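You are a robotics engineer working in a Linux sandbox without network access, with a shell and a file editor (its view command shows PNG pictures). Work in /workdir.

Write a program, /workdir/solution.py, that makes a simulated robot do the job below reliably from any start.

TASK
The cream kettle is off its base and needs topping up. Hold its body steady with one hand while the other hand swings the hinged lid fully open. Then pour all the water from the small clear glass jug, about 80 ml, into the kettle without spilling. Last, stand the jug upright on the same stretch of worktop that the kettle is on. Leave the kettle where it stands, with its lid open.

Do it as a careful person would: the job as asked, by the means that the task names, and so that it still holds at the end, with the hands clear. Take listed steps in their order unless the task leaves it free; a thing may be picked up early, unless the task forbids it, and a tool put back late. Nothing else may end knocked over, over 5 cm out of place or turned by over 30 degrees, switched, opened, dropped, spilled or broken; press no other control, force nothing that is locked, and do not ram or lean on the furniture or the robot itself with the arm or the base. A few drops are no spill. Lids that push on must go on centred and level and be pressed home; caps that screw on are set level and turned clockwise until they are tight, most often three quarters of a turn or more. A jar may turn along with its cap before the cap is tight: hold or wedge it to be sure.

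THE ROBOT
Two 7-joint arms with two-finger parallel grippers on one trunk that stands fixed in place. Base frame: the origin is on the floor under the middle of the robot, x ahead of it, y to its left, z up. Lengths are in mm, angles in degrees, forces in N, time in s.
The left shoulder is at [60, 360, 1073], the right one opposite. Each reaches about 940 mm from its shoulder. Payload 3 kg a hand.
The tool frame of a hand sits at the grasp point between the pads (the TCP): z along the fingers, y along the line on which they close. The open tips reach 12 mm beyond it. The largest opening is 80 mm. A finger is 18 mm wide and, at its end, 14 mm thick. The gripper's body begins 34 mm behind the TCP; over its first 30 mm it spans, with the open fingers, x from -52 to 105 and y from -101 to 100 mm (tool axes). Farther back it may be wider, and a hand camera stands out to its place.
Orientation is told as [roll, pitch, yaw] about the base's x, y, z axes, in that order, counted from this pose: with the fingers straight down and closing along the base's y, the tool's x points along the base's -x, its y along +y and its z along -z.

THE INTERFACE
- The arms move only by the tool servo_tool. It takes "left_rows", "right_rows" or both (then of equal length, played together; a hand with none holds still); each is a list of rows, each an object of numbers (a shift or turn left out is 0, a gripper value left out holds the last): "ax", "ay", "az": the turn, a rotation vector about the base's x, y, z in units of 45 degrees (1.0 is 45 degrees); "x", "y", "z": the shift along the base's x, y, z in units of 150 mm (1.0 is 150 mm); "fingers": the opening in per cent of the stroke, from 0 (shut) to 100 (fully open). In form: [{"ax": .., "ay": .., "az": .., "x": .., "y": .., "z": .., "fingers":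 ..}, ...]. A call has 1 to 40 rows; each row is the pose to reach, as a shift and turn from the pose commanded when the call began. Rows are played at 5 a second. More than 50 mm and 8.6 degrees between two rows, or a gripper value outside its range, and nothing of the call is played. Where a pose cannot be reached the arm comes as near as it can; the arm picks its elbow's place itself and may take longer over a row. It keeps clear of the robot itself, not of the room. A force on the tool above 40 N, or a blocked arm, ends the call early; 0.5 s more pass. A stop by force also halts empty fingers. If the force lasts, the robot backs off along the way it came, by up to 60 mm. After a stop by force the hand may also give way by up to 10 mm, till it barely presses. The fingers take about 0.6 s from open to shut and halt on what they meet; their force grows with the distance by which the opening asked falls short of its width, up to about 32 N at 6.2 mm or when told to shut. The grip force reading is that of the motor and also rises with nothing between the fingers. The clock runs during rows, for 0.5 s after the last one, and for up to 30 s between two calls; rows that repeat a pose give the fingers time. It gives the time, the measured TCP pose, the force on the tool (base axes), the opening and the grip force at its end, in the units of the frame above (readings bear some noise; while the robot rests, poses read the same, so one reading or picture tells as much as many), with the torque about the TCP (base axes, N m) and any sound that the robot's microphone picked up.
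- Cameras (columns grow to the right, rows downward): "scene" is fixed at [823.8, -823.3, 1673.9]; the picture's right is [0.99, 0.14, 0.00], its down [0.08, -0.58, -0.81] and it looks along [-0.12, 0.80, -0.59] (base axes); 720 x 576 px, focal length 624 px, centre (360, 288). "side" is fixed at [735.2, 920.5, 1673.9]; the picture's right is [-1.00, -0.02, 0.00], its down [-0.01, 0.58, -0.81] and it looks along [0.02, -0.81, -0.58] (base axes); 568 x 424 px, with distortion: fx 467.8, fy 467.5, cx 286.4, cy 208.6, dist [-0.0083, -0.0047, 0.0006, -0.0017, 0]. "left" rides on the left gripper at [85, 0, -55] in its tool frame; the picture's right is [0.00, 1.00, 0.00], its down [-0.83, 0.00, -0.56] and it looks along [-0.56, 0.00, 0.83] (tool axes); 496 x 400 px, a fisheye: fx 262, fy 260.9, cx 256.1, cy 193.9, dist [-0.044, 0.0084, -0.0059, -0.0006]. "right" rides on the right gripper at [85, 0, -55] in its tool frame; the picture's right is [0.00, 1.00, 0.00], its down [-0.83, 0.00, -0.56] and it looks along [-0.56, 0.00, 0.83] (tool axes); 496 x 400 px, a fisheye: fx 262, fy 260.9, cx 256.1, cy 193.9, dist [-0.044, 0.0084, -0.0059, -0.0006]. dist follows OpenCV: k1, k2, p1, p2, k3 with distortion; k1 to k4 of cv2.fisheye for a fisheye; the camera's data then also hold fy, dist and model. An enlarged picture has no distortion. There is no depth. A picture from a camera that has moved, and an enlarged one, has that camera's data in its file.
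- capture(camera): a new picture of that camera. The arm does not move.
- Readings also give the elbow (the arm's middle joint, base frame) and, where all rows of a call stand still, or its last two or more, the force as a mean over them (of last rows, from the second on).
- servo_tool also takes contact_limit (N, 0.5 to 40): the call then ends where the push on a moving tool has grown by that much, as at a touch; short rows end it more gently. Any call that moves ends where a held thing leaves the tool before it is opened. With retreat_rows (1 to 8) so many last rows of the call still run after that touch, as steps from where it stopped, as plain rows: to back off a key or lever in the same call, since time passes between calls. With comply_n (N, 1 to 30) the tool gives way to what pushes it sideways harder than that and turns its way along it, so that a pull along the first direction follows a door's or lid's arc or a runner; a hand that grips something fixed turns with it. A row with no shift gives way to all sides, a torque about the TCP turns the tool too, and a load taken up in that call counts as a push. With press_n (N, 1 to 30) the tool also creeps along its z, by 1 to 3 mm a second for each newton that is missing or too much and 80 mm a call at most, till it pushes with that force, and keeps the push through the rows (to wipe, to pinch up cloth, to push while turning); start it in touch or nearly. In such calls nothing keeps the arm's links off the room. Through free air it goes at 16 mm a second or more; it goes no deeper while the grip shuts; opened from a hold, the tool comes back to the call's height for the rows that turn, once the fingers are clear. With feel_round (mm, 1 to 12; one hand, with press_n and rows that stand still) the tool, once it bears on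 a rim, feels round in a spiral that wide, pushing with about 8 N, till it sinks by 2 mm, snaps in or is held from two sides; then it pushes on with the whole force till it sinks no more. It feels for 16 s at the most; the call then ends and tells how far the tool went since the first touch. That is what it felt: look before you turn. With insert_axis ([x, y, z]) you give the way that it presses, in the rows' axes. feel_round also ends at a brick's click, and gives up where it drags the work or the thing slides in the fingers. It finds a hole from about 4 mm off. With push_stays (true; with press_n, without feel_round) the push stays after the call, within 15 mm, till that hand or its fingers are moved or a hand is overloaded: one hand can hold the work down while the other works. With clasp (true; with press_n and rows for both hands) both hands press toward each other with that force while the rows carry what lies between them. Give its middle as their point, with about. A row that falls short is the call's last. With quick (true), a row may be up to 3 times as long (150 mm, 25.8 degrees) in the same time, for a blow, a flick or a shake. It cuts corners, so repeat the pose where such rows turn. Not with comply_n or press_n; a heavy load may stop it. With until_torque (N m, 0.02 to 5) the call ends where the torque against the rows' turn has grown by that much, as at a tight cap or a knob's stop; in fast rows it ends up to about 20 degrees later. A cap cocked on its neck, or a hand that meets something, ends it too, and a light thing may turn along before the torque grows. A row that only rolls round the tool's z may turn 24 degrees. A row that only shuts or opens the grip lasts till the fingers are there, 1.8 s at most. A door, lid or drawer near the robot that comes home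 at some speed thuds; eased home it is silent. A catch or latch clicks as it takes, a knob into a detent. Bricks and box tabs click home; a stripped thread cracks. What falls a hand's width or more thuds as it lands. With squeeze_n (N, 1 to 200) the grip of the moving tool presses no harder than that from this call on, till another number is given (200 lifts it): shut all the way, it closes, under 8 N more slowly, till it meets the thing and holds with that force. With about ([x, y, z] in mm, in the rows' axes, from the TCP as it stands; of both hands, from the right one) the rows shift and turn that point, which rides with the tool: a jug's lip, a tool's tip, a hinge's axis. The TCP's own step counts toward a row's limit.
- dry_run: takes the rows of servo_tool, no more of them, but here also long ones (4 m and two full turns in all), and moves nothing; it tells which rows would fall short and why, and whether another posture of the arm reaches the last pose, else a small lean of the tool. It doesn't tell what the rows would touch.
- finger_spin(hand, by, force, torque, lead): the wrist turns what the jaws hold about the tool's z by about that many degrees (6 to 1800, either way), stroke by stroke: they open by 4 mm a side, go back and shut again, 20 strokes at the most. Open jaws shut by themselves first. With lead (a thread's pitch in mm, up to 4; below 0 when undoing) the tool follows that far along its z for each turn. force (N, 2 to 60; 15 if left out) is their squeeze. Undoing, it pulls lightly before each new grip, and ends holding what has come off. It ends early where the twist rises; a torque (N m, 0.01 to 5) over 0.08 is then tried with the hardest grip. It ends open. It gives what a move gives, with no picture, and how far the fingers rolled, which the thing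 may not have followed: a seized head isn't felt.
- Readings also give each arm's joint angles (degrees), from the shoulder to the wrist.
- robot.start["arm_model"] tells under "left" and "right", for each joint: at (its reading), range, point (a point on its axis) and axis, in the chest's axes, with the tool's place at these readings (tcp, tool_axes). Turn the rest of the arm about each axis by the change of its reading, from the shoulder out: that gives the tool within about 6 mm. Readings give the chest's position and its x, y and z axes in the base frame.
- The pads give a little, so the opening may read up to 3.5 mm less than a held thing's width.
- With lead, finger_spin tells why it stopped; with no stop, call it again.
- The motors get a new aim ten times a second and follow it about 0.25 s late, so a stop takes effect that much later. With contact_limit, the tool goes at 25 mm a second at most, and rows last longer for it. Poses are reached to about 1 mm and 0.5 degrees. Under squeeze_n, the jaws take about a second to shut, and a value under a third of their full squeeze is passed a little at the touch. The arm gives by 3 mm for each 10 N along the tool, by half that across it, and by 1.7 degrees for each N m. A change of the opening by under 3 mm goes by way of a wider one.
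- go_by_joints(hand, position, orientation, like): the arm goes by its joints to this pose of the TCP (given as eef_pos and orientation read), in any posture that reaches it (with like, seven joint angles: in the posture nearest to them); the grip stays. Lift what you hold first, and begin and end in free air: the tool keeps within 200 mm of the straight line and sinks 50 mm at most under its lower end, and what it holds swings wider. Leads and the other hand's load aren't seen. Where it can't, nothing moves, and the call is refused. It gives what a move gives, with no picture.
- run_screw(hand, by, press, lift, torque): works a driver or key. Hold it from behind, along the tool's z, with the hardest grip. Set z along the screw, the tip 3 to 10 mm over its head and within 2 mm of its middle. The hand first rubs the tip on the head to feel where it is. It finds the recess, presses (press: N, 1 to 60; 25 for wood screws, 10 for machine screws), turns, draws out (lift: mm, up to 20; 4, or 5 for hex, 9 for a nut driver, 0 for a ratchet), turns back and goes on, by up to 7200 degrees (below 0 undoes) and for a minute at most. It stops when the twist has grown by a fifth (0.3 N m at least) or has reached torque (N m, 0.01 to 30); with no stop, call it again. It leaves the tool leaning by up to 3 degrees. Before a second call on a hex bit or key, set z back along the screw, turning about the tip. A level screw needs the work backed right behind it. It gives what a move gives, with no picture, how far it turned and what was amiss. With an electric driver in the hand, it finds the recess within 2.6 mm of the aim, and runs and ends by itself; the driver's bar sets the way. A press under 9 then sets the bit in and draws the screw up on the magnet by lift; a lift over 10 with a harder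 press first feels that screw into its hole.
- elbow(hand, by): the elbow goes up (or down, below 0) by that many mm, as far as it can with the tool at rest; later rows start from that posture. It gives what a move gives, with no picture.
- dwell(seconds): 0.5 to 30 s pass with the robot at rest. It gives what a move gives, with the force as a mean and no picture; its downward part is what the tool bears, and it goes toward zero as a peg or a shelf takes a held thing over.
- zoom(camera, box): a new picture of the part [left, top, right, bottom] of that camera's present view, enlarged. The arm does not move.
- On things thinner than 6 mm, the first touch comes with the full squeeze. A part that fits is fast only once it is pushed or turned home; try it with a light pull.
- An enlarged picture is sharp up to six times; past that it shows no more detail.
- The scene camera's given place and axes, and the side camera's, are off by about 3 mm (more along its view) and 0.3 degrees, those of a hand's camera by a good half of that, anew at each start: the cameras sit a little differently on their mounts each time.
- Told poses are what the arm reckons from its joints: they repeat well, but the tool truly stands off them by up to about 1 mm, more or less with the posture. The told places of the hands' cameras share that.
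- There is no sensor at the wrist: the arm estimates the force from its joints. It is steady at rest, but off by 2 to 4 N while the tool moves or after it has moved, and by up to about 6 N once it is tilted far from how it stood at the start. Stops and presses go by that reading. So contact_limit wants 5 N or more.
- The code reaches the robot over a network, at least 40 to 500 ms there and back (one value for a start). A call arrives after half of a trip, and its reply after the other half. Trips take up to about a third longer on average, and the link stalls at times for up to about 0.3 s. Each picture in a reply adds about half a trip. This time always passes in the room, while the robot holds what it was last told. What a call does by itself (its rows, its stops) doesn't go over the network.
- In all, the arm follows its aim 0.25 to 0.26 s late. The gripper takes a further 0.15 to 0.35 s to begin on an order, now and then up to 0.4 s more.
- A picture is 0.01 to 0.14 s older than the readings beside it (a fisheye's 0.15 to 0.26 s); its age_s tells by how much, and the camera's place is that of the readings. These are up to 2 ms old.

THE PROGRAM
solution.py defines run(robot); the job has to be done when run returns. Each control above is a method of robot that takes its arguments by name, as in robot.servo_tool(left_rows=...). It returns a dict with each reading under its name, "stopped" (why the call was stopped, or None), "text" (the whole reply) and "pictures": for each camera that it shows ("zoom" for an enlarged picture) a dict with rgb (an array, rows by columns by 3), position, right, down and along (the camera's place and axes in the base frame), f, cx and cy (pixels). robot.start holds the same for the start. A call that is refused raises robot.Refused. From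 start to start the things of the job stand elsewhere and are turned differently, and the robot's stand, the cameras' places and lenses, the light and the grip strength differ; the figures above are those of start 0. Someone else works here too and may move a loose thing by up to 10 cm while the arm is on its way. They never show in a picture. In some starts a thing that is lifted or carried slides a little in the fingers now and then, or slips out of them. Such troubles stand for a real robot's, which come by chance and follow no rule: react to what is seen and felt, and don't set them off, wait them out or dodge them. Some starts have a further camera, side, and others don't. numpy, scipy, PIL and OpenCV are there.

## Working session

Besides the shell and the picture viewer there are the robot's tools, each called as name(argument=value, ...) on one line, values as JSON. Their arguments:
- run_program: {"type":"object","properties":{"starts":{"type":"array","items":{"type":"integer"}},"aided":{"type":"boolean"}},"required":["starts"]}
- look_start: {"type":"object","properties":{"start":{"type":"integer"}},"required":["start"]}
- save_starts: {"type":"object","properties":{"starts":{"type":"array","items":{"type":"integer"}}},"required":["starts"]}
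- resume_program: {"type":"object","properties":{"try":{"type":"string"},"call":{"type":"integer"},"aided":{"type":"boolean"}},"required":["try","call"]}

Start 0 reads:
t: 0.0
left_eef_pos: [423.1, 238.1, 1350.9]
left_orientation: [0.0, 0.0, 0.0]
left_force: [0.0, 0.0, 0.0]
left_wrist_torque: [0.0, 0.0, 0.0]
left_finger_gap: 80.0
left_finger_force: 0.2
left_joint angles: [9.5, -25.8, 6.2, 103.0, 2.8, 102.6, 15.6]
left_elbow: [-4.0, 362.0, 1393.0]
right_eef_pos: [459.9, -154.4, 1366.3]
right_orientation: [0.0, 0.1, 0.0]
right_force: [0.0, 0.0, 0.0]
right_wrist_torque: [0.0, 0.0, 0.0]
right_finger_gap: 80.0
right_finger_force: 0.0
right_joint angles: [16.7, -13.1, 8.5, 88.8, 2.0, 104.2, 25.4]
right_elbow: [64.1, -345.9, 1399.0]
chest position: [-0.1, 0.1, 1073.1]
chest axes: [[1.0, 0.0, 0.0], [0.0, 1.0, 0.0], [0.0, 0.0, 1.0]]
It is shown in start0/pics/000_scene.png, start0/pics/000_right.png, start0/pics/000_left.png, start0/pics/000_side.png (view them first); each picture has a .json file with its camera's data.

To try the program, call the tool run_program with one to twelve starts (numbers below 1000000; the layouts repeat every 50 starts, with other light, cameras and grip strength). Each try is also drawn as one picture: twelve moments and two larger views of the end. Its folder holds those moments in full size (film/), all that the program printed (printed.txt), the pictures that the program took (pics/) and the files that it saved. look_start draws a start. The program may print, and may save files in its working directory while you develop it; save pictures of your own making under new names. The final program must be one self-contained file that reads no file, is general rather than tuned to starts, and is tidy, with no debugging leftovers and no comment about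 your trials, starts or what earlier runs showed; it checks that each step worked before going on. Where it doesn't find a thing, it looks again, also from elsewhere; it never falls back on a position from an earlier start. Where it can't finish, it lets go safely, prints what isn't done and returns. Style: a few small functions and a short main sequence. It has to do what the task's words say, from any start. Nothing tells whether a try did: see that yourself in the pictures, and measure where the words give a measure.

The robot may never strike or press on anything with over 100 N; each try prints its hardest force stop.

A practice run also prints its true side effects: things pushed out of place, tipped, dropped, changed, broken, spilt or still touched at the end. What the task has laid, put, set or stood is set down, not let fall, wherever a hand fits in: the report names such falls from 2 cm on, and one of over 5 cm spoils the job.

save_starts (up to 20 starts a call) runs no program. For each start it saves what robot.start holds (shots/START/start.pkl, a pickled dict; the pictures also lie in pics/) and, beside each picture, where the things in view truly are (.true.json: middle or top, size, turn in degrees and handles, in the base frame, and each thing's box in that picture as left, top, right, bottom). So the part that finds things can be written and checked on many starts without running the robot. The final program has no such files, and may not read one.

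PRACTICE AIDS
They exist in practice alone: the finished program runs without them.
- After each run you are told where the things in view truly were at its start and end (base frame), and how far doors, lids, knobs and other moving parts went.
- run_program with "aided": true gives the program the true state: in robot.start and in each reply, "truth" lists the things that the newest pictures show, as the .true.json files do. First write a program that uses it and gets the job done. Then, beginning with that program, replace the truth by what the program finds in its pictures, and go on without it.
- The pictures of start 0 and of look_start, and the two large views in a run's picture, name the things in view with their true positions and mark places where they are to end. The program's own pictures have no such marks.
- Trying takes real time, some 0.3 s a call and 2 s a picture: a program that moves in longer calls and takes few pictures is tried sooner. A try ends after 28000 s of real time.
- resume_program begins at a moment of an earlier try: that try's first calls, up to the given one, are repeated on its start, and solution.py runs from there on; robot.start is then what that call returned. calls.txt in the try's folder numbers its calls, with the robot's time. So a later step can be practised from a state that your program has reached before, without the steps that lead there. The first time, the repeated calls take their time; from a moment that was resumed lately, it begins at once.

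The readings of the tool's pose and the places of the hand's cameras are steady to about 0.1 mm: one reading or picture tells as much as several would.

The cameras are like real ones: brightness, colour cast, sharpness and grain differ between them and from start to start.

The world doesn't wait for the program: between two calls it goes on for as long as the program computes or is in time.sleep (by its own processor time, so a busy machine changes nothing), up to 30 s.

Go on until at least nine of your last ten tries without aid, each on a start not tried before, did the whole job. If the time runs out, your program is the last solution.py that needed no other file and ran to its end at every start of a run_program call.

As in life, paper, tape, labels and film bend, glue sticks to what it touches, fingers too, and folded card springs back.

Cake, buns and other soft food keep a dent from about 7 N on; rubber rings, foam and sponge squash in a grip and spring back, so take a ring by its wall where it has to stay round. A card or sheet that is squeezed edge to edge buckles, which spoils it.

```bash
cd /workdir; ls -laR . | head -50; cat start0/pics/*.json; nproc; free -g; python3 -c "import cv2, scipy, numpy; print(cv2.__version__, scipy.__version__, numpy.__version__)"
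```

```text
.:
total 16
drwxr-xr-x  4 agent agent 4096 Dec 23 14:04 .
drwxr-xr-x 22 root  root  4096 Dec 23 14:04 ..
drwxr-xr-x  2 agent agent 4096 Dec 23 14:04 pics
drwxr-xr-x  3 agent agent 4096 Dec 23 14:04 start0

./pics:
total 8
drwxr-xr-x 2 agent agent 4096 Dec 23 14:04 .
drwxr-xr-x 4 agent agent 4096 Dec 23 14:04 ..

./start0:
total 12
drwxr-xr-x 3 agent agent 4096 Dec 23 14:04 .
drwxr-xr-x 4 agent agent 4096 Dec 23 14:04 ..
drwxr-xr-x 2 agent agent 4096 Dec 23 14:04 pics

./start0/pics:
total 1400
drwxr-xr-x 2 agent agent   4096 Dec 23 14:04 .
drwxr-xr-x 3 agent agent   4096 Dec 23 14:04 ..
-rw-r--r-- 1 agent agent    269 Jan  1  1970 000_left.json
-rw-r--r-- 1 agent agent 269638 Jan  1  1970 000_left.png
-rw-r--r-- 1 agent agent    267 Jan  1  1970 000_right.json
-rw-r--r-- 1 agent agent 217568 Jan  1  1970 000_right.png
-rw-r--r-- 1 agent agent    196 Jan  1  1970 000_scene.json
-rw-r--r-- 1 agent agent 602248 Jan  1  1970 000_scene.png
-rw-r--r-- 1 agent agent    276 Jan  1  1970 000_side.json
-rw-r--r-- 1 agent agent 307707 Jan  1  1970 000_side.png
{"position": [338.0, 238.1, 1406.2], "right": [-0.0004, 1.0, 0.0013], "down": [0.827, -0.0004, 0.5621], "along": [0.5621, 0.0014, -0.827], "f": 262.0, "cx": 256.1, "cy": 193.9, "fy": 260.9, "dist": [-0.044, 0.0084, -0.0059, -0.0006], "model": "fisheye", "age_s": 0.249}{"position": [374.9, -155.1, 1421.1], "right": [-0.001, 1.0, 0.0016], "down": [0.8278, 0.0, 0.5611], "along": [0.5611, 0.0019, -0.8278], "f": 262.0, "cx": 256.1, "cy": 193.9, "fy": 260.9, "dist": [-0.044, 0.0084, -0.0059, -0.0006], "model": "fisheye", "age_s": 0.187}{"position": [823.8, -823.3, 1673.9], "right": [0.9896, 0.1441, 0.0], "down": [0.0846, -0.5812, -0.8094], "along": [-0.1166, 0.8009, -0.5873], "f": 624.2, "cx": 360.0, "cy": 288.0, "age_s":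 0.087}{"position": [735.2, 920.5, 1673.9], "right": [-0.9997, -0.0234, 0.0], "down": [-0.0137, 0.5837, -0.8119], "along": [0.019, -0.8116, -0.5838], "f": 467.8, "cx": 286.4, "cy": 208.6, "fy": 467.5, "dist": [-0.0083, -0.0047, 0.0006, -0.0017, 0], "model": "radial", "age_s": 0.115}2
               total        used        free      shared  buff/cache   available
Mem:               3           0           3           0           0           3
Swap:              0           0           0
4.12.0 1.16.1 2.3.5
```

View /workdir/start0/pics/000_scene.png

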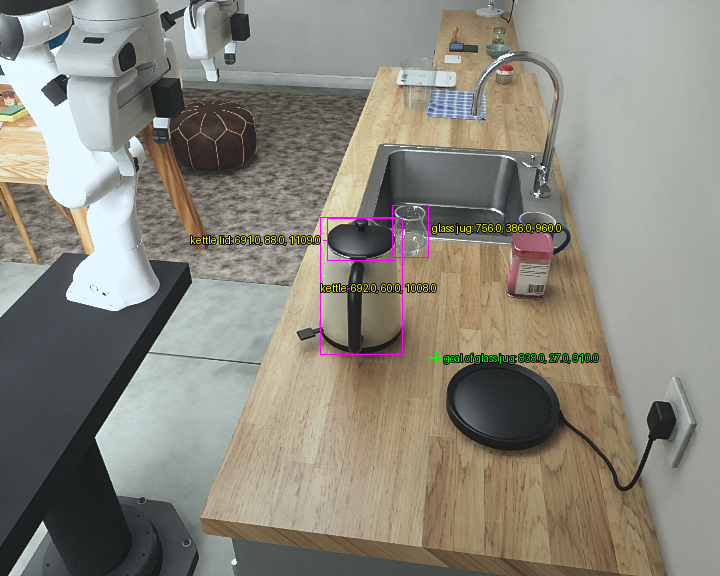

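View /workdir/start0/pics/000_right.png

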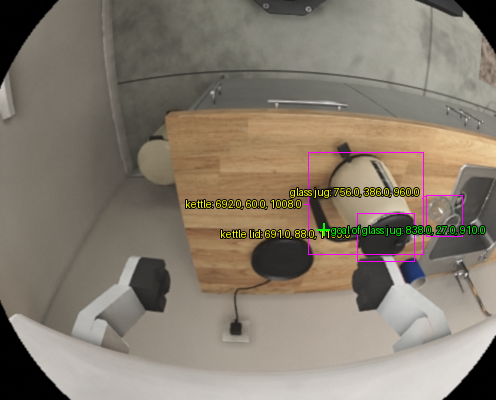

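View /workdir/start0/pics/000_left.png

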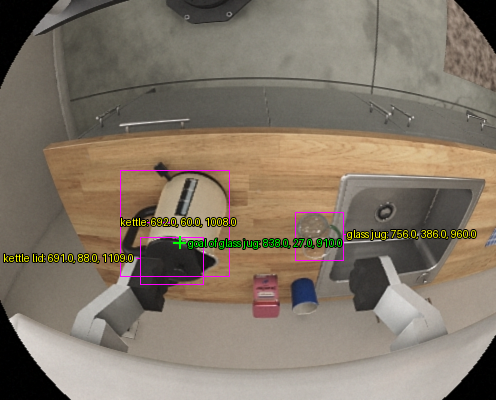

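View /workdir/start0/pics/000_side.png

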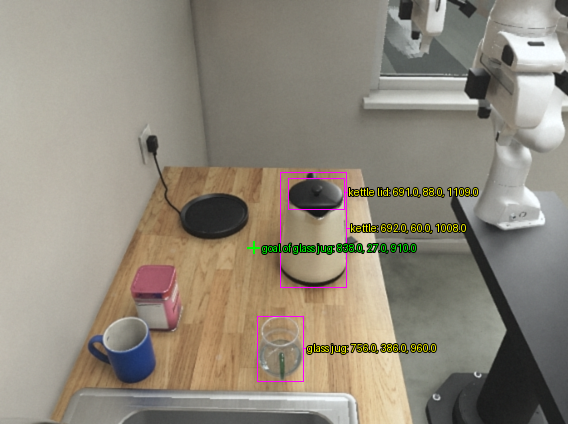

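save_starts(starts=[0,1,2,3,4,5,6,7,8,9,10,11,12,13,14,15,16,17,18,19])

```text
shots/0: start.pkl, pics/000_scene.true.json, pics/000_right.true.json, pics/000_left.true.json, pics/000_side.true.json
shots/1: start.pkl, pics/000_scene.true.json, pics/000_right.true.json, pics/000_left.true.json, pics/000_side.true.json
shots/2: start.pkl, pics/000_scene.true.json, pics/000_right.true.json, pics/000_left.true.json, pics/000_side.true.json
shots/3: start.pkl, pics/000_scene.true.json, pics/000_right.true.json, pics/000_left.true.json, pics/000_side.true.json
shots/4: start.pkl, pics/000_scene.true.json, pics/000_right.true.json, pics/000_left.true.json, pics/000_side.true.json
shots/5: start.pkl, pics/000_scene.true.json, pics/000_right.true.json, pics/000_left.true.json, pics/000_side.true.json
shots/6: start.pkl, pics/000_scene.true.json, pics/000_right.true.json, pics/000_left.true.json, pics/000_side.true.json
shots/7: start.pkl, pics/000_scene.true.json, pics/000_right.true.json, pics/000_left.true.json, pics/000_side.true.json
shots/8: start.pkl, pics/000_scene.true.json, pics/000_right.true.json, pics/000_left.true.json, pics/000_side.true.json
shots/9: start.pkl, pics/000_scene.true.json, pics/000_right.true.json, pics/000_left.true.json, pics/000_side.true.json
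shots/10: start.pkl, pics/000_scene.true.json, pics/000_right.true.json, pics/000_left.true.json, pics/000_side.true.json
shots/11: start.pkl, pics/000_scene.true.json, pics/000_right.true.json, pics/000_left.true.json, pics/000_side.true.json
shots/12: start.pkl, pics/000_scene.true.json, pics/000_right.true.json, pics/000_left.true.json, pics/000_side.true.json
shots/13: start.pkl, pics/000_scene.true.json, pics/000_right.true.json, pics/000_left.true.json, pics/000_side.true.json
shots/14: start.pkl, pics/000_scene.true.json, pics/000_right.true.json, pics/000_left.true.json, pics/000_side.true.json
shots/15: start.pkl, pics/000_scene.true.json, pics/000_right.true.json, pics/000_left.true.json, pics/000_side.true.json
shots/16: start.pkl, pics/000_scene.true.json, pics/000_right.true.json, pics/000_left.true.json, pics/000_side.true.json
shots/17: start.pkl, pics/000_scene.true.json, pics/000_right.true.json, pics/000_left.true.json, pics/000_side.true.json
shots/18: start.pkl, pics/000_scene.true.json, pics/000_right.true.json, pics/000_left.true.json, pics/000_side.true.json
shots/19: start.pkl, pics/000_scene.true.json, pics/000_right.true.json, pics/000_left.true.json, pics/000_side.true.json
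```

```bash
cd /workdir; ls shots/0/pics; for f in shots/0/pics/*.true.json; do echo $f; cat $f; echo; done; python3 -c "
import pickle
d=pickle.load(open('shots/0/start.pkl','rb'))
for k,v in d.items():
    if k=='pictures':
        for c,p in v.items(): print(c,{a:(b if a!='rgb' else b.shape) for a,b in p.items()})
    else: print(k,':',v)
"
```

```text
000_left.json
000_left.png
000_left.true.json
000_right.json
000_right.png
000_right.true.json
000_scene.json
000_scene.png
000_scene.true.json
000_side.json
000_side.png
000_side.true.json
shots/0/pics/000_left.true.json
{"time_s": 0.0, "things": [{"name": "kettle", "centre": [692.0, 60.0, 1008.0], "size": [219.0, 156.0, 196.0], "yaw": -87.0, "tilt": 0, "foot_top_z": [910.0, 1106.0], "handles": [[697.0, -34.0, 1023.0]], "box": [120, 170, 229, 276]}, {"name": "kettle lid", "centre": [691.0, 88.0, 1109.0], "handles": [[689.0, 104.0, 1132.0]], "moves": "turns", "axis": [1.0, 0.06, 0.0], "pivot": [694.0, 30.0, 1109.0], "now": -0.0, "shut_open": [0.0, 82.0], "box": [140, 237, 203, 284]}, {"name": "glass jug", "centre": [756.0, 386.0, 960.0], "size": [108.0, 85.0, 100.0], "yaw": 95.0, "tilt": 0, "foot_top_z": [910.0, 1010.0], "box": [295, 212, 343, 260]}, {"name": "right sink unit worktop", "top": [838.0, 27.0, 910.0], "size": [747.0, 596.0], "yaw": -90.0}]}
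shots/0/pics/000_right.true.json
{"time_s": 0.0, "things": [{"name": "kettle", "centre": [692.0, 60.0, 1008.0], "size": [219.0, 156.0, 196.0], "yaw": -87.0, "tilt": 0, "foot_top_z": [910.0, 1106.0], "handles": [[697.0, -34.0, 1023.0]], "box": [308, 152, 423, 254]}, {"name": "kettle lid", "centre": [691.0, 88.0, 1109.0], "handles": [[689.0, 104.0, 1132.0]], "moves": "turns", "axis": [1.0, 0.06, 0.0], "pivot": [694.0, 30.0, 1109.0], "now": -0.0, "shut_open": [0.0, 82.0], "box": [357, 213, 414, 261]}, {"name": "glass jug", "centre": [756.0, 386.0, 960.0], "size": [108.0, 85.0, 100.0], "yaw": 95.0, "tilt": 0, "foot_top_z": [910.0, 1010.0], "box": [426, 195, 462, 236]}, {"name": "right sink unit worktop", "top": [838.0, 27.0, 910.0], "size": [747.0, 596.0], "yaw": -90.0}]}
shots/0/pics/000_scene.true.json
{"time_s": 0.0, "things": [{"name": "kettle", "centre": [692.0, 60.0, 1008.0], "size": [219.0, 156.0, 196.0], "yaw": -87.0, "tilt": 0, "foot_top_z": [910.0, 1106.0], "handles": [[697.0, -34.0, 1023.0]], "box": [320, 217, 402, 354]}, {"name": "kettle lid", "centre": [691.0, 88.0, 1109.0], "handles": [[689.0, 104.0, 1132.0]], "moves": "turns", "axis": [1.0, 0.06, 0.0], "pivot": [694.0, 30.0, 1109.0], "now": -0.0, "shut_open": [0.0, 82.0], "box": [327, 218, 395, 260]}, {"name": "glass jug", "centre": [756.0, 386.0, 960.0], "size": [108.0, 85.0, 100.0], "yaw": 95.0, "tilt": 0, "foot_top_z": [910.0, 1010.0], "box": [392, 205, 428, 257]}, {"name": "right sink unit worktop", "top": [838.0, 27.0, 910.0], "size": [747.0, 596.0], "yaw": -90.0}]}
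shots/0/pics/000_side.true.json
{"time_s": 0.0, "things": [{"name": "kettle", "centre": [692.0, 60.0, 1008.0], "size": [219.0, 156.0, 196.0], "yaw": -87.0, "tilt": 0, "foot_top_z": [910.0, 1106.0], "handles": [[697.0, -34.0, 1023.0]], "box": [280, 172, 346, 287]}, {"name": "kettle lid", "centre": [691.0, 88.0, 1109.0], "handles": [[689.0, 104.0, 1132.0]], "moves": "turns", "axis": [1.0, 0.06, 0.0], "pivot": [694.0, 30.0, 1109.0], "now": -0.0, "shut_open": [0.0, 82.0], "box": [288, 178, 344, 209]}, {"name": "glass jug", "centre": [756.0, 386.0, 960.0], "size": [108.0, 85.0, 100.0], "yaw": 95.0, "tilt": 0, "foot_top_z": [910.0, 1010.0], "box": [257, 316, 303, 381]}, {"name": "right sink unit worktop", "top": [838.0, 27.0, 910.0], "size": [747.0, 596.0], "yaw": -90.0}]}
stopped : None
text : t: 0.0
left_eef_pos: [423.1, 238.1, 1350.9]
left_orientation: [0.0, 0.0, 0.0]
left_force: [0.0, 0.0, 0.0]
left_wrist_torque: [0.0, 0.0, 0.0]
left_finger_gap: 80.0
left_finger_force: 0.2
left_joint angles: [9.5, -25.8, 6.2, 103.0, 2.8, 102.6, 15.6]
left_elbow: [-4.0, 362.0, 1393.0]
right_eef_pos: [459.9, -154.4, 1366.3]
right_orientation: [0.0, 0.1, 0.0]
right_force: [0.0, 0.0, 0.0]
right_wrist_torque: [0.0, 0.0, 0.0]
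right_finger_gap: 80.0
right_finger_force: 0.0
right_joint angles: [16.7, -13.1, 8.5, 88.8, 2.0, 104.2, 25.4]
right_elbow: [64.1, -345.9, 1399.0]
chest position: [-0.1, 0.1, 1073.1]
chest axes: [[1.0, 0.0, 0.0], [0.0, 1.0, 0.0], [0.0, 0.0, 1.0]]
t : 0.0
left_eef_pos : [423.1, 238.1, 1350.9]
left_orientation : [0.0, 0.0, 0.0]
left_force : [0.0, 0.0, 0.0]
left_wrist_torque : [0.0, 0.0, 0.0]
left_finger_gap : 80.0
left_finger_force : 0.2
left_joint angles : [9.5, -25.8, 6.2, 103.0, 2.8, 102.6, 15.6]
left_elbow : [-4.0, 362.0, 1393.0]
right_eef_pos : [459.9, -154.4, 1366.3]
right_orientation : [0.0, 0.1, 0.0]
right_force : [0.0, 0.0, 0.0]
right_wrist_torque : [0.0, 0.0, 0.0]
right_finger_gap : 80.0
right_finger_force : 0.0
right_joint angles : [16.7, -13.1, 8.5, 88.8, 2.0, 104.2, 25.4]
right_elbow : [64.1, -345.9, 1399.0]
chest position : [-0.1, 0.1, 1073.1]
chest axes : [[1.0, 0.0, 0.0], [0.0, 1.0, 0.0], [0.0, 0.0, 1.0]]
scene {'position': array([ 823.8, -823.3, 1673.9]), 'right': array([0.9896, 0.1441, 0.    ]), 'down': array([ 0.0846, -0.5812, -0.8094]), 'along': array([-0.1166,  0.8009, -0.5873]), 'f': 624.2, 'cx': 360.0, 'cy': 288.0, 'age_s': 0.087, 'rgb': (576, 720, 3)}
right {'position': array([ 374.9, -155.1, 1421.1]), 'right': array([-0.001 ,  1.    ,  0.0016]), 'down': array([0.8278, 0.    , 0.5611]), 'along': array([ 0.5611,  0.0019, -0.8278]), 'f': 262.0, 'cx': 256.1, 'cy': 193.9, 'fy': 260.9, 'dist': array([-0.044 ,  0.0084, -0.0059, -0.0006]), 'model': 'fisheye', 'age_s': 0.187, 'rgb': (400, 496, 3)}
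left {'position': array([ 338. ,  238.1, 1406.2]), 'right': array([-4.0e-04,  1.0e+00,  1.3e-03]), 'down': array([ 8.270e-01, -4.000e-04,  5.621e-01]), 'along': array([ 0.5621,  0.0014, -0.827 ]), 'f': 262.0, 'cx': 256.1, 'cy': 193.9, 'fy': 260.9, 'dist': array([-0.044 ,  0.0084, -0.0059, -0.0006]), 'model': 'fisheye', 'age_s': 0.249, 'rgb': (400, 496, 3)}
side {'position': array([ 735.2,  920.5, 1673.9]), 'right': array([-0.9997, -0.0234,  0.    ]), 'down': array([-0.0137,  0.5837, -0.8119]), 'along': array([ 0.019 , -0.8116, -0.5838]), 'f': 467.8, 'cx': 286.4, 'cy': 208.6, 'fy': 467.5, 'dist': array([-0.0083, -0.0047,  0.0006, -0.0017,  0.    ]), 'model': 'radial', 'age_s': 0.115, 'rgb': (424, 568, 3)}
arm_model : {'left': {'at': [9.47, -25.77, 6.16, 102.97, 2.77, 102.63, 15.6], 'range': [[-164.0, 164.0], [-99.0, 99.0], [-164.0, 164.0], [6.0, 174.0], [-164.0, 164.0], [-33.0, 179.0], [-209.0, 119.0]], 'point': [[60.0, 360.0, 0.0], [60.0, 360.0, 0.0], [-75.5, 382.6, 284.6], [-4.1, 361.7, 320.2], [338.3, 261.9, 484.8], [338.3, 261.9, 484.8], [423.0, 238.2, 377.8]], 'axis': [[0.0, 0.0, -1.0], [0.1645, 0.9864, 0.0], [0.4289, -0.0715, -0.9005], [0.2588, 0.9648, 0.0466], [-0.9397, 0.2626, -0.2191], [0.2693, 0.9631, -0.0006], [-0.0003, 0.0007, 1.0]], 'slides': [False, False, False, False, False, False, False], 'tcp': [423.1, 238.1, 277.8], 'tool_axes': [[-1.0, 0.0003, -0.0003], [0.0003, 1.0, -0.0007], [0.0003, -0.0007, -1.0]]}, 'right': {'at': [16.74, -13.1, 8.46, 88.77, 1.97, 104.25, 25.44], 'range': [[-164.0, 164.0], [-99.0, 99.0], [-164.0, 164.0], [6.0, 174.0], [-164.0, 164.0], [-33.0, 179.0], [-209.0, 119.0]], 'point': [[60.0, -360.0, 0.0], [60.0, -360.0, 0.0], [-8.6, -380.6, 307.8], [64.0, -346.1, 326.3], [380.7, -192.1, 500.3], [380.7, -192.1, 500.3], [460.0, -154.4, 393.2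]], 'axis': [[0.0, 0.0, 1.0], [-0.288, 0.9576, 0.0], [-0.217, -0.0653, 0.974], [-0.4221, 0.9059, -0.0334], [0.8753, 0.4169, 0.245], [-0.43, 0.9028, -0.0001], [-0.001, -0.0005, -1.0]], 'slides': [False, False, False, False, False, False, False], 'tcp': [459.9, -154.4, 293.2], 'tool_axes': [[-1.0, -0.0004, 0.001], [-0.0004, 1.0, -0.0005], [-0.001, -0.0005, -1.0]]}}
```

save_starts(starts=[20,21,22,23,24,25,26,27,28,29])

```text
shots/20: start.pkl, pics/000_scene.true.json, pics/000_right.true.json, pics/000_left.true.json, pics/000_side.true.json
shots/21: start.pkl, pics/000_scene.true.json, pics/000_right.true.json, pics/000_left.true.json, pics/000_side.true.json
shots/22: start.pkl, pics/000_scene.true.json, pics/000_right.true.json, pics/000_left.true.json, pics/000_side.true.json
shots/23: start.pkl, pics/000_scene.true.json, pics/000_right.true.json, pics/000_left.true.json, pics/000_side.true.json
shots/24: start.pkl, pics/000_scene.true.json, pics/000_right.true.json, pics/000_left.true.json, pics/000_side.true.json
shots/25: start.pkl, pics/000_scene.true.json, pics/000_right.true.json, pics/000_left.true.json, pics/000_side.true.json
shots/26: start.pkl, pics/000_scene.true.json, pics/000_right.true.json, pics/000_left.true.json, pics/000_side.true.json
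shots/27: start.pkl, pics/000_scene.true.json, pics/000_right.true.json, pics/000_left.true.json, pics/000_side.true.json
shots/28: start.pkl, pics/000_scene.true.json, pics/000_right.true.json, pics/000_left.true.json, pics/000_side.true.json
shots/29: start.pkl, pics/000_scene.true.json, pics/000_right.true.json, pics/000_left.true.json, pics/000_side.true.json
```

```bash
cd /workdir; cat > summ.py <<'E'
import json,glob,pickle,sys,os
for s in sorted(int(x) for x in os.listdir('shots')):
    T={}
    for f in glob.glob(f'shots/{s}/pics/*.true.json'):
        for t in json.load(open(f))['things']: T[t['name']]=t
    d=pickle.load(open(f'shots/{s}/start.pkl','rb'))
    k=T['kettle'];l=T['kettle lid'];j=T['glass jug']
    print(s,'K',k['centre'],k['size'],k['yaw'],k['handles'],'L',l['centre'],l['handles'],l['pivot'],l['shut_open'],'J',j['centre'],j['size'],j['yaw'],j.get('handles'))
    print('    ',[(n,t.get('top'),t['size'],t['yaw']) for n,t in T.items() if n not in('kettle','kettle lid','glass jug')], list(d['pictures']), d['pictures']['scene']['position'], d['chest position'], d['arm_model']['left']['point'][0])
E
python3 summ.py
```

```text
0 K [692.0, 60.0, 1008.0] [219.0, 156.0, 196.0] -87.0 [[697.0, -34.0, 1023.0]] L [691.0, 88.0, 1109.0] [[689.0, 104.0, 1132.0]] [694.0, 30.0, 1109.0] [0.0, 82.0] J [756.0, 386.0, 960.0] [108.0, 85.0, 100.0] 95.0 None
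     [('right sink unit worktop', [838.0, 27.0, 910.0], [747.0, 596.0], -90.0)] ['scene', 'right', 'left', 'side'] [ 823.8 -823.3 1673.9] [-0.1, 0.1, 1073.1] [60.0, 360.0, 0.0]
1 K [571.0, -181.0, 1008.0] [219.0, 156.0, 196.0] -45.0 [[637.0, -248.0, 1023.0]] L [552.0, -161.0, 1109.0] [[540.0, -150.0, 1132.0]] [592.0, -203.0, 1109.0] [0.0, 82.0] J [625.0, 133.0, 960.0] [108.0, 85.0, 100.0] 80.0 NoneTraceback (most recent call last):
  File "/workdir/summ.py", line 9, in <module>
    print('    ',[(n,t.get('top'),t['size'],t['yaw']) for n,t in T.items() if n not in('kettle','kettle lid','glass jug')], list(d['pictures']), d['pictures']['scene']['position'], d['chest position'], d['arm_model']['left']['point'][0])
                                  ~^^^^^^^^
KeyError: 'size'
```

```bash
cd /workdir; sed -i "s/(n,t.get('top'),t\['size'\],t\['yaw'\])/t/" summ.py; python3 summ.py
```

```text
0 K [692.0, 60.0, 1008.0] [219.0, 156.0, 196.0] -87.0 [[697.0, -34.0, 1023.0]] L [691.0, 88.0, 1109.0] [[689.0, 104.0, 1132.0]] [694.0, 30.0, 1109.0] [0.0, 82.0] J [756.0, 386.0, 960.0] [108.0, 85.0, 100.0] 95.0 None
     [{'name': 'right sink unit worktop', 'top': [838.0, 27.0, 910.0], 'size': [747.0, 596.0], 'yaw': -90.0}] ['scene', 'right', 'left', 'side'] [ 823.8 -823.3 1673.9] [-0.1, 0.1, 1073.1] [60.0, 360.0, 0.0]
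1 K [571.0, -181.0, 1008.0] [219.0, 156.0, 196.0] -45.0 [[637.0, -248.0, 1023.0]] L [552.0, -161.0, 1109.0] [[540.0, -150.0, 1132.0]] [592.0, -203.0, 1109.0] [0.0, 82.0] J [625.0, 133.0, 960.0] [108.0, 85.0, 100.0] 80.0 None
     [{'name': 'right sink unit worktop', 'top': [788.0, 27.0, 910.0], 'size': [747.0, 596.0], 'yaw': -90.0}, {'name': 'kettle switch', 'centre': [519.0, -266.0, 932.0], 'handles': [[518.0, -271.0, 936.0]], 'moves': 'turns', 'axis': [0.96, -0.27, 0.0], 'pivot': [530.0, -229.0, 932.0], 'now': -0.0, 'shut_open': [0.0, 14.0], 'box': [75, 118, 83, 127]}] ['scene', 'right', 'left', 'side'] [ 616.8 -857.5 1724.4] [0.2, -0.0, 1073.1] [60.0, 360.0, 0.0]
2 K [606.0, 12.0, 1008.0] [219.0, 156.0, 196.0] 35.0 [[682.0, 66.0, 1023.0]] L [582.0, -4.0, 1109.0] [[569.0, -13.0, 1132.0]] [630.0, 30.0, 1109.0] [0.0, 82.0] J [632.0, 352.0, 960.0] [108.0, 85.0, 100.0] 3.0 None
     [{'name': 'right sink unit worktop', 'top': [788.0, 27.0, 910.0], 'size': [747.0, 596.0], 'yaw': -90.0}] ['scene', 'right', 'left', 'side'] [ 674.9 -851.5 1743.9] [-0.0, -0.2, 1072.9] [60.0, 360.0, 0.0]
3 K [622.0, -73.0, 1008.0] [219.0, 156.0, 196.0] 84.0 [[632.0, 20.0, 1023.0]] L [619.0, -101.0, 1109.0] [[618.0, -117.0, 1132.0]] [625.0, -43.0, 1109.0] [0.0, 82.0] J [656.0, 210.0, 960.0] [108.0, 85.0, 100.0] -91.0 None
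     [{'name': 'right sink unit worktop', 'top': [838.0, 27.0, 910.0], 'size': [747.0, 596.0], 'yaw': -90.0}] ['scene', 'right', 'left', 'side'] [ 864.2  797.8 1856.5] [-0.1, 0.0, 1072.9] [60.0, 360.0, 0.0]
4 K [627.0, 20.0, 1008.0] [219.0, 156.0, 196.0] -134.0 [[562.0, -47.0, 1023.0]] L [647.0, 40.0, 1109.0] [[658.0, 52.0, 1132.0]] [606.0, -1.0, 1109.0] [0.0, 82.0] J [517.0, 401.0, 960.0] [108.0, 85.0, 100.0] 91.0 None
     [{'name': 'right sink unit worktop', 'top': [788.0, 78.0, 910.0], 'size': [747.0, 596.0], 'yaw': -90.0}] ['scene', 'right', 'left', 'side'] [ 863.2  815.6 1921.4] [-0.2, 0.1, 1073.1] [60.0, 360.0, 0.0]
5 K [593.0, -164.0, 1008.0] [219.0, 156.0, 196.0] -47.0 [[657.0, -233.0, 1023.0]] L [575.0, -143.0, 1109.0] [[563.0, -132.0, 1132.0]] [614.0, -186.0, 1109.0] [0.0, 82.0] J [705.0, 55.0, 960.0] [108.0, 85.0, 100.0] -34.0 None
     [{'name': 'right sink unit worktop', 'top': [788.0, -22.0, 910.0], 'size': [747.0, 596.0], 'yaw': -90.0}] ['scene', 'right', 'left', 'side'] [ 512.6  783.9 1796.9] [-0.1, 0.1, 1072.8] [60.0, 360.0, 0.0]
6 K [555.0, -113.0, 1008.0] [219.0, 156.0, 196.0] 89.0 [[556.0, -19.0, 1023.0]] L [554.0, -141.0, 1109.0] [[555.0, -157.0, 1132.0]] [556.0, -83.0, 1109.0] [0.0, 82.0] J [633.0, 162.0, 960.0] [108.0, 85.0, 100.0] -24.0 None
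     [{'name': 'right sink unit worktop', 'top': [788.0, 78.0, 910.0], 'size': [747.0, 596.0], 'yaw': -90.0}] ['scene', 'right', 'left', 'side'] [ 433.2  886.  1767.5] [0.1, -0.1, 1073.1] [60.0, 360.0, 0.0]
7 K [688.0, -158.0, 1008.0] [219.0, 156.0, 196.0] 106.0 [[662.0, -68.0, 1023.0]] L [695.0, -185.0, 1109.0] [[699.0, -200.0, 1132.0]] [679.0, -129.0, 1109.0] [0.0, 82.0] J [622.0, 287.0, 960.0] [108.0, 85.0, 100.0] -121.0 None
     [{'name': 'right sink unit worktop', 'top': [788.0, 78.0, 910.0], 'size': [747.0, 596.0], 'yaw': -90.0}] ['scene', 'right', 'left', 'side'] [ 829.7 -611.2 1934.5] [-0.1, 0.1, 1073.1] [60.0, 360.0, 0.0]
8 K [599.0, -196.0, 1008.0] [219.0, 156.0, 196.0] -44.0 [[666.0, -261.0, 1023.0]] L [580.0, -176.0, 1109.0] [[568.0, -165.0, 1132.0]] [621.0, -217.0, 1109.0] [0.0, 82.0] J [537.0, 62.0, 960.0] [108.0, 85.0, 100.0] 110.0 None
     [{'name': 'right sink unit worktop', 'top': [788.0, -22.0, 910.0], 'size': [747.0, 596.0], 'yaw': -90.0}] ['scene', 'right', 'left', 'side'] [ 602.7  850.7 1744.2] [0.1, 0.0, 1073.0] [60.0, 360.0, 0.0]
9 K [612.0, -122.0, 1008.0] [219.0, 156.0, 196.0] 31.0 [[692.0, -74.0, 1023.0]] L [588.0, -136.0, 1109.0] [[574.0, -145.0, 1132.0]] [638.0, -107.0, 1109.0] [0.0, 82.0] J [559.0, 423.0, 960.0] [108.0, 85.0, 100.0] -97.0 None
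     [{'name': 'right sink unit worktop', 'top': [788.0, 78.0, 910.0], 'size': [747.0, 596.0], 'yaw': -90.0}] ['scene', 'right', 'left', 'side'] [ 956.7  782.3 1898.8] [0.1, -0.1, 1072.8] [60.0, 360.0, 0.0]
10 K [666.0, -238.0, 1008.0] [219.0, 156.0, 196.0] -9.0 [[758.0, -253.0, 1023.0]] L [638.0, -233.0, 1109.0] [[622.0, -231.0, 1132.0]] [696.0, -243.0, 1109.0] [0.0, 82.0] J [744.0, 30.0, 960.0] [108.0, 85.0, 100.0] 28.0 None
     [{'name': 'right sink unit worktop', 'top': [838.0, 27.0, 910.0], 'size': [747.0, 596.0], 'yaw': -90.0}] ['scene', 'right', 'left', 'side'] [ 286.8 -716.6 1714.3] [-0.1, -0.1, 1072.9] [60.0, 360.0, 0.0]
11 K [613.0, -100.0, 1008.0] [219.0, 156.0, 196.0] -53.0 [[670.0, -174.0, 1023.0]] L [597.0, -77.0, 1109.0] [[586.0, -65.0, 1132.0]] [631.0, -124.0, 1109.0] [0.0, 82.0] J [723.0, 117.0, 960.0] [108.0, 85.0, 100.0] -175.0 None
     [{'name': 'right sink unit worktop', 'top': [788.0, 27.0, 910.0], 'size': [747.0, 596.0], 'yaw': -90.0}] ['scene', 'right', 'left', 'side'] [ 746.9 -747.  1851. ] [-0.1, 0.0, 1073.0] [60.0, 360.0, 0.0]
12 K [620.0, -91.0, 1008.0] [219.0, 156.0, 196.0] 124.0 [[567.0, -14.0, 1023.0]] L [636.0, -114.0, 1109.0] [[645.0, -128.0, 1132.0]] [603.0, -66.0, 1109.0] [0.0, 82.0] J [735.0, 121.0, 960.0] [108.0, 85.0, 100.0] -26.0 None
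     [{'name': 'right sink unit worktop', 'top': [788.0, 27.0, 910.0], 'size': [747.0, 596.0], 'yaw': -90.0}] ['scene', 'right', 'left', 'side'] [ 682.8 -592.3 1977.5] [-0.1, -0.0, 1073.0] [60.0, 360.0, 0.0]
13 K [657.0, -80.0, 1008.0] [219.0, 156.0, 196.0] -157.0 [[571.0, -116.0, 1023.0]] L [683.0, -70.0, 1109.0] [[698.0, -63.0, 1132.0]] [629.0, -92.0, 1109.0] [0.0, 82.0] J [773.0, 181.0, 960.0] [108.0, 85.0, 100.0] -13.0 None
     [{'name': 'right sink unit worktop', 'top': [788.0, 27.0, 910.0], 'size': [747.0, 596.0], 'yaw': -90.0}] ['scene', 'right', 'left', 'side'] [ 759.   689.6 1929.5] [-0.2, 0.2, 1073.0] [60.0, 360.0, 0.0]
14 K [603.0, -238.0, 1008.0] [219.0, 156.0, 196.0] -73.0 [[631.0, -327.0, 1023.0]] L [596.0, -211.0, 1109.0] [[590.0, -196.0, 1132.0]] [612.0, -267.0, 1109.0] [0.0, 82.0] J [611.0, 257.0, 960.0] [108.0, 85.0, 100.0] 53.0 None
     [{'name': 'right sink unit worktop', 'top': [788.0, -22.0, 910.0], 'size': [747.0, 596.0], 'yaw': -90.0}] ['scene', 'right', 'left', 'side'] [ 962.7 -678.5 1923. ] [-0.1, 0.1, 1073.0] [60.0, 360.0, 0.0]
15 K [661.0, -42.0, 1008.0] [219.0, 156.0, 196.0] 47.0 [[725.0, 27.0, 1023.0]] L [642.0, -62.0, 1109.0] [[631.0, -74.0, 1132.0]] [682.0, -20.0, 1109.0] [0.0, 82.0] J [678.0, 382.0, 960.0] [108.0, 85.0, 100.0] 7.0 None
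     [{'name': 'right sink unit worktop', 'top': [788.0, 27.0, 910.0], 'size': [747.0, 596.0], 'yaw': -90.0}] ['scene', 'right', 'left', 'side'] [ 948.5  799.1 1801. ] [-0.1, 0.0, 1073.1] [60.0, 360.0, 0.0]
16 K [632.0, -228.0, 1008.0] [219.0, 156.0, 196.0] -100.0 [[616.0, -320.0, 1023.0]] L [637.0, -200.0, 1109.0] [[639.0, -184.0, 1132.0]] [627.0, -258.0, 1109.0] [0.0, 82.0] J [821.0, 190.0, 960.0] [108.0, 85.0, 100.0] -12.0 None
     [{'name': 'right sink unit worktop', 'top': [838.0, 27.0, 910.0], 'size': [747.0, 596.0], 'yaw': -90.0}] ['scene', 'right', 'left', 'side'] [ 987.3 -659.2 1908.7] [-0.2, 0.0, 1073.0] [60.0, 360.0, 0.0]
17 K [609.0, 40.0, 1008.0] [219.0, 156.0, 196.0] 161.0 [[521.0, 71.0, 1023.0]] L [636.0, 31.0, 1109.0] [[651.0, 26.0, 1132.0]] [581.0, 50.0, 1109.0] [0.0, 82.0] J [534.0, 243.0, 960.0] [108.0, 85.0, 100.0] 7.0 None
     [{'name': 'right sink unit worktop', 'top': [788.0, -22.0, 910.0], 'size': [747.0, 596.0], 'yaw': -90.0}] ['scene', 'right', 'left', 'side'] [ 842.8 1110.1 1979.6] [-0.1, 0.1, 1073.0] [60.0, 360.0, 0.0]
18 K [658.0, -8.0, 1008.0] [219.0, 156.0, 196.0] -153.0 [[575.0, -51.0, 1023.0]] L [683.0, 4.0, 1109.0] [[697.0, 12.0, 1132.0]] [631.0, -22.0, 1109.0] [0.0, 82.0] J [559.0, 299.0, 960.0] [108.0, 85.0, 100.0] 100.0 None
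     [{'name': 'right sink unit worktop', 'top': [788.0, -22.0, 910.0], 'size': [747.0, 596.0], 'yaw': -90.0}] ['scene', 'right', 'left', 'side'] [ 908.6  602.3 1973.5] [-0.0, 0.0, 1073.0] [60.0, 360.0, 0.0]
19 K [544.0, 270.0, 1008.0] [219.0, 156.0, 196.0] -101.0 [[526.0, 178.0, 1023.0]] L [549.0, 297.0, 1109.0] [[552.0, 313.0, 1132.0]] [538.0, 240.0, 1109.0] [0.0, 82.0] J [522.0, 630.0, 960.0] [108.0, 85.0, 100.0] -47.0 None
     [{'name': 'right sink unit worktop', 'top': [573.0, 541.0, 910.0], 'size': [747.0, 596.0], 'yaw': -45.0}] ['scene', 'right', 'left', 'side'] [ 864.9 -327.1 1742.8] [-0.0, -0.1, 1073.1] [60.0, 360.0, 0.0]
20 K [644.0, 103.0, 1008.0] [219.0, 156.0, 196.0] -119.0 [[599.0, 21.0, 1023.0]] L [658.0, 128.0, 1109.0] [[665.0, 142.0, 1132.0]] [629.0, 77.0, 1109.0] [0.0, 82.0] J [787.0, 425.0, 960.0] [108.0, 85.0, 100.0] 26.0 None
     [{'name': 'right sink unit worktop', 'top': [788.0, 78.0, 910.0], 'size': [747.0, 596.0], 'yaw': -90.0}] ['scene', 'right', 'left', 'side'] [ 577.1  893.6 1763. ] [0.1, 0.0, 1073.0] [60.0, 360.0, 0.0]
21 K [605.0, -227.0, 1008.0] [219.0, 156.0, 196.0] 156.0 [[520.0, -190.0, 1023.0]] L [631.0, -239.0, 1109.0] [[646.0, -245.0, 1132.0]] [578.0, -215.0, 1109.0] [0.0, 82.0] J [616.0, 315.0, 960.0] [108.0, 85.0, 100.0] 35.0 None
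     [{'name': 'right sink unit worktop', 'top': [788.0, 27.0, 910.0], 'size': [747.0, 596.0], 'yaw': -90.0}] ['scene', 'right', 'left', 'side'] [ 920.5 -687.8 1874.7] [-0.1, 0.0, 1073.3] [60.0, 360.0, 0.0]
22 K [599.0, -47.0, 1008.0] [219.0, 156.0, 196.0] -132.0 [[536.0, -116.0, 1023.0]] L [618.0, -27.0, 1109.0] [[629.0, -14.0, 1132.0]] [579.0, -69.0, 1109.0] [0.0, 82.0] J [836.0, 184.0, 960.0] [108.0, 85.0, 100.0] -81.0 None
     [{'name': 'right sink unit worktop', 'top': [788.0, 27.0, 910.0], 'size': [747.0, 596.0], 'yaw': -90.0}] ['scene', 'right', 'left', 'side'] [ 733.5 -671.  1921.6] [0.1, 0.0, 1073.0] [60.0, 360.0, 0.0]
23 K [598.0, -177.0, 1008.0] [219.0, 156.0, 196.0] -9.0 [[690.0, -192.0, 1023.0]] L [570.0, -172.0, 1109.0] [[554.0, -170.0, 1132.0]] [628.0, -182.0, 1109.0] [0.0, 82.0] J [737.0, 46.0, 960.0] [108.0, 85.0, 100.0] 79.0 None
     [{'name': 'right sink unit worktop', 'top': [788.0, 27.0, 910.0], 'size': [747.0, 596.0], 'yaw': -90.0}] ['scene', 'right', 'left', 'side'] [ 963.6  842.2 1772.2] [-0.2, -0.0, 1072.8] [60.0, 360.0, 0.0]
24 K [604.0, 18.0, 1008.0] [219.0, 156.0, 196.0] 58.0 [[653.0, 97.0, 1023.0]] L [588.0, -6.0, 1109.0] [[580.0, -20.0, 1132.0]] [619.0, 43.0, 1109.0] [0.0, 82.0] J [799.0, 170.0, 960.0] [108.0, 85.0, 100.0] 177.0 None
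     [{'name': 'right sink unit worktop', 'top': [788.0, -22.0, 910.0], 'size': [747.0, 596.0], 'yaw': -90.0}] ['scene', 'right', 'left', 'side'] [ 711.7 -870.4 1766.1] [0.1, 0.0, 1073.1] [60.0, 360.0, 0.0]
25 K [722.0, -78.0, 1008.0] [219.0, 156.0, 196.0] -75.0 [[746.0, -169.0, 1023.0]] L [715.0, -51.0, 1109.0] [[711.0, -36.0, 1132.0]] [730.0, -107.0, 1109.0] [0.0, 82.0] J [595.0, 198.0, 960.0] [108.0, 85.0, 100.0] -177.0 None
     [{'name': 'right sink unit worktop', 'top': [838.0, 78.0, 910.0], 'size': [747.0, 596.0], 'yaw': -90.0}] ['scene', 'right', 'left', 'side'] [ 823.2 -602.  1956.7] [-0.0, -0.1, 1072.9] [60.0, 360.0, 0.0]
26 K [596.0, -152.0, 1008.0] [219.0, 156.0, 196.0] -160.0 [[508.0, -185.0, 1023.0]] L [622.0, -143.0, 1109.0] [[637.0, -137.0, 1132.0]] [567.0, -162.0, 1109.0] [0.0, 82.0] J [677.0, 390.0, 960.0] [108.0, 85.0, 100.0] -38.0 None
     [{'name': 'right sink unit worktop', 'top': [788.0, 78.0, 910.0], 'size': [747.0, 596.0], 'yaw': -90.0}] ['scene', 'right', 'left', 'side'] [ 826.1  768.8 1921.5] [0.0, -0.0, 1072.9] [60.0, 360.0, 0.0]
27 K [643.0, -61.0, 1008.0] [219.0, 156.0, 196.0] -84.0 [[652.0, -154.0, 1023.0]] L [641.0, -33.0, 1109.0] [[639.0, -17.0, 1132.0]] [646.0, -91.0, 1109.0] [0.0, 82.0] J [676.0, 135.0, 960.0] [108.0, 85.0, 100.0] -33.0 None
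     [{'name': 'right sink unit worktop', 'top': [788.0, 78.0, 910.0], 'size': [747.0, 596.0], 'yaw': -90.0}] ['scene', 'right', 'left', 'side'] [ 725.6 -658.5 1920.9] [0.0, -0.0, 1073.1] [60.0, 360.0, 0.0]
28 K [664.0, -210.0, 1008.0] [219.0, 156.0, 196.0] 75.0 [[689.0, -119.0, 1023.0]] L [656.0, -237.0, 1109.0] [[653.0, -252.0, 1132.0]] [672.0, -181.0, 1109.0] [0.0, 82.0] J [782.0, 177.0, 960.0] [108.0, 85.0, 100.0] -5.0 None
     [{'name': 'right sink unit worktop', 'top': [838.0, 27.0, 910.0], 'size': [747.0, 596.0], 'yaw': -90.0}] ['scene', 'right', 'left', 'side'] [ 793.2 -837.5 2272.3] [-0.0, 0.1, 1073.0] [60.0, 360.0, 0.0]
29 K [670.0, -193.0, 1008.0] [219.0, 156.0, 196.0] 4.0 [[764.0, -185.0, 1023.0]] L [642.0, -194.0, 1109.0] [[626.0, -196.0, 1132.0]] [700.0, -190.0, 1109.0] [0.0, 82.0] J [819.0, 33.0, 960.0] [108.0, 85.0, 100.0] 10.0 None
     [{'name': 'right sink unit worktop', 'top': [838.0, -22.0, 910.0], 'size': [747.0, 596.0], 'yaw': -90.0}] ['scene', 'right', 'left', 'side'] [1028.  -854.2 1758.9] [-0.2, -0.2, 1073.0] [60.0, 360.0, 0.0]
```

```bash
cd /workdir; cat > mont.py <<'E'
import sys,cv2,numpy as np
def mont(files,out,cols,scale=1.0,labels=None):
    ims=[cv2.imread(f) if isinstance(f,str) else f for f in files]
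    ims=[cv2.resize(i,None,fx=scale,fy=scale,interpolation=cv2.INTER_AREA if scale<1 else cv2.INTER_CUBIC) for i in ims]
    h=max(i.shape[0] for i in ims);w=max(i.shape[1] for i in ims)
    rows=(len(ims)+cols-1)//cols
    M=np.zeros((rows*h,cols*w,3),np.uint8)
    for k,i in enumerate(ims):
        r,c=divmod(k,cols);M[r*h:r*h+i.shape[0],c*w:c*w+i.shape[1]]=i
        lab=labels[k] if labels else (files[k][-28:] if isinstance(files[k],str) else str(k))
        cv2.putText(M,str(lab),(c*w+4,r*h+14),0,0.45,(0,255,255),1)
    cv2.imwrite(out,M)
if __name__=='__main__':
    mont(sys.argv[4:],sys.argv[1],int(sys.argv[2]),float(sys.argv[3]))
E
mkdir -p v; python3 mont.py v/m1.png 4 0.66 $(for i in 1 2 3 4 5 6 7 8 9 10 11 12; do echo shots/$i/pics/000_scene.png; done)
```

```text
(no output)
```

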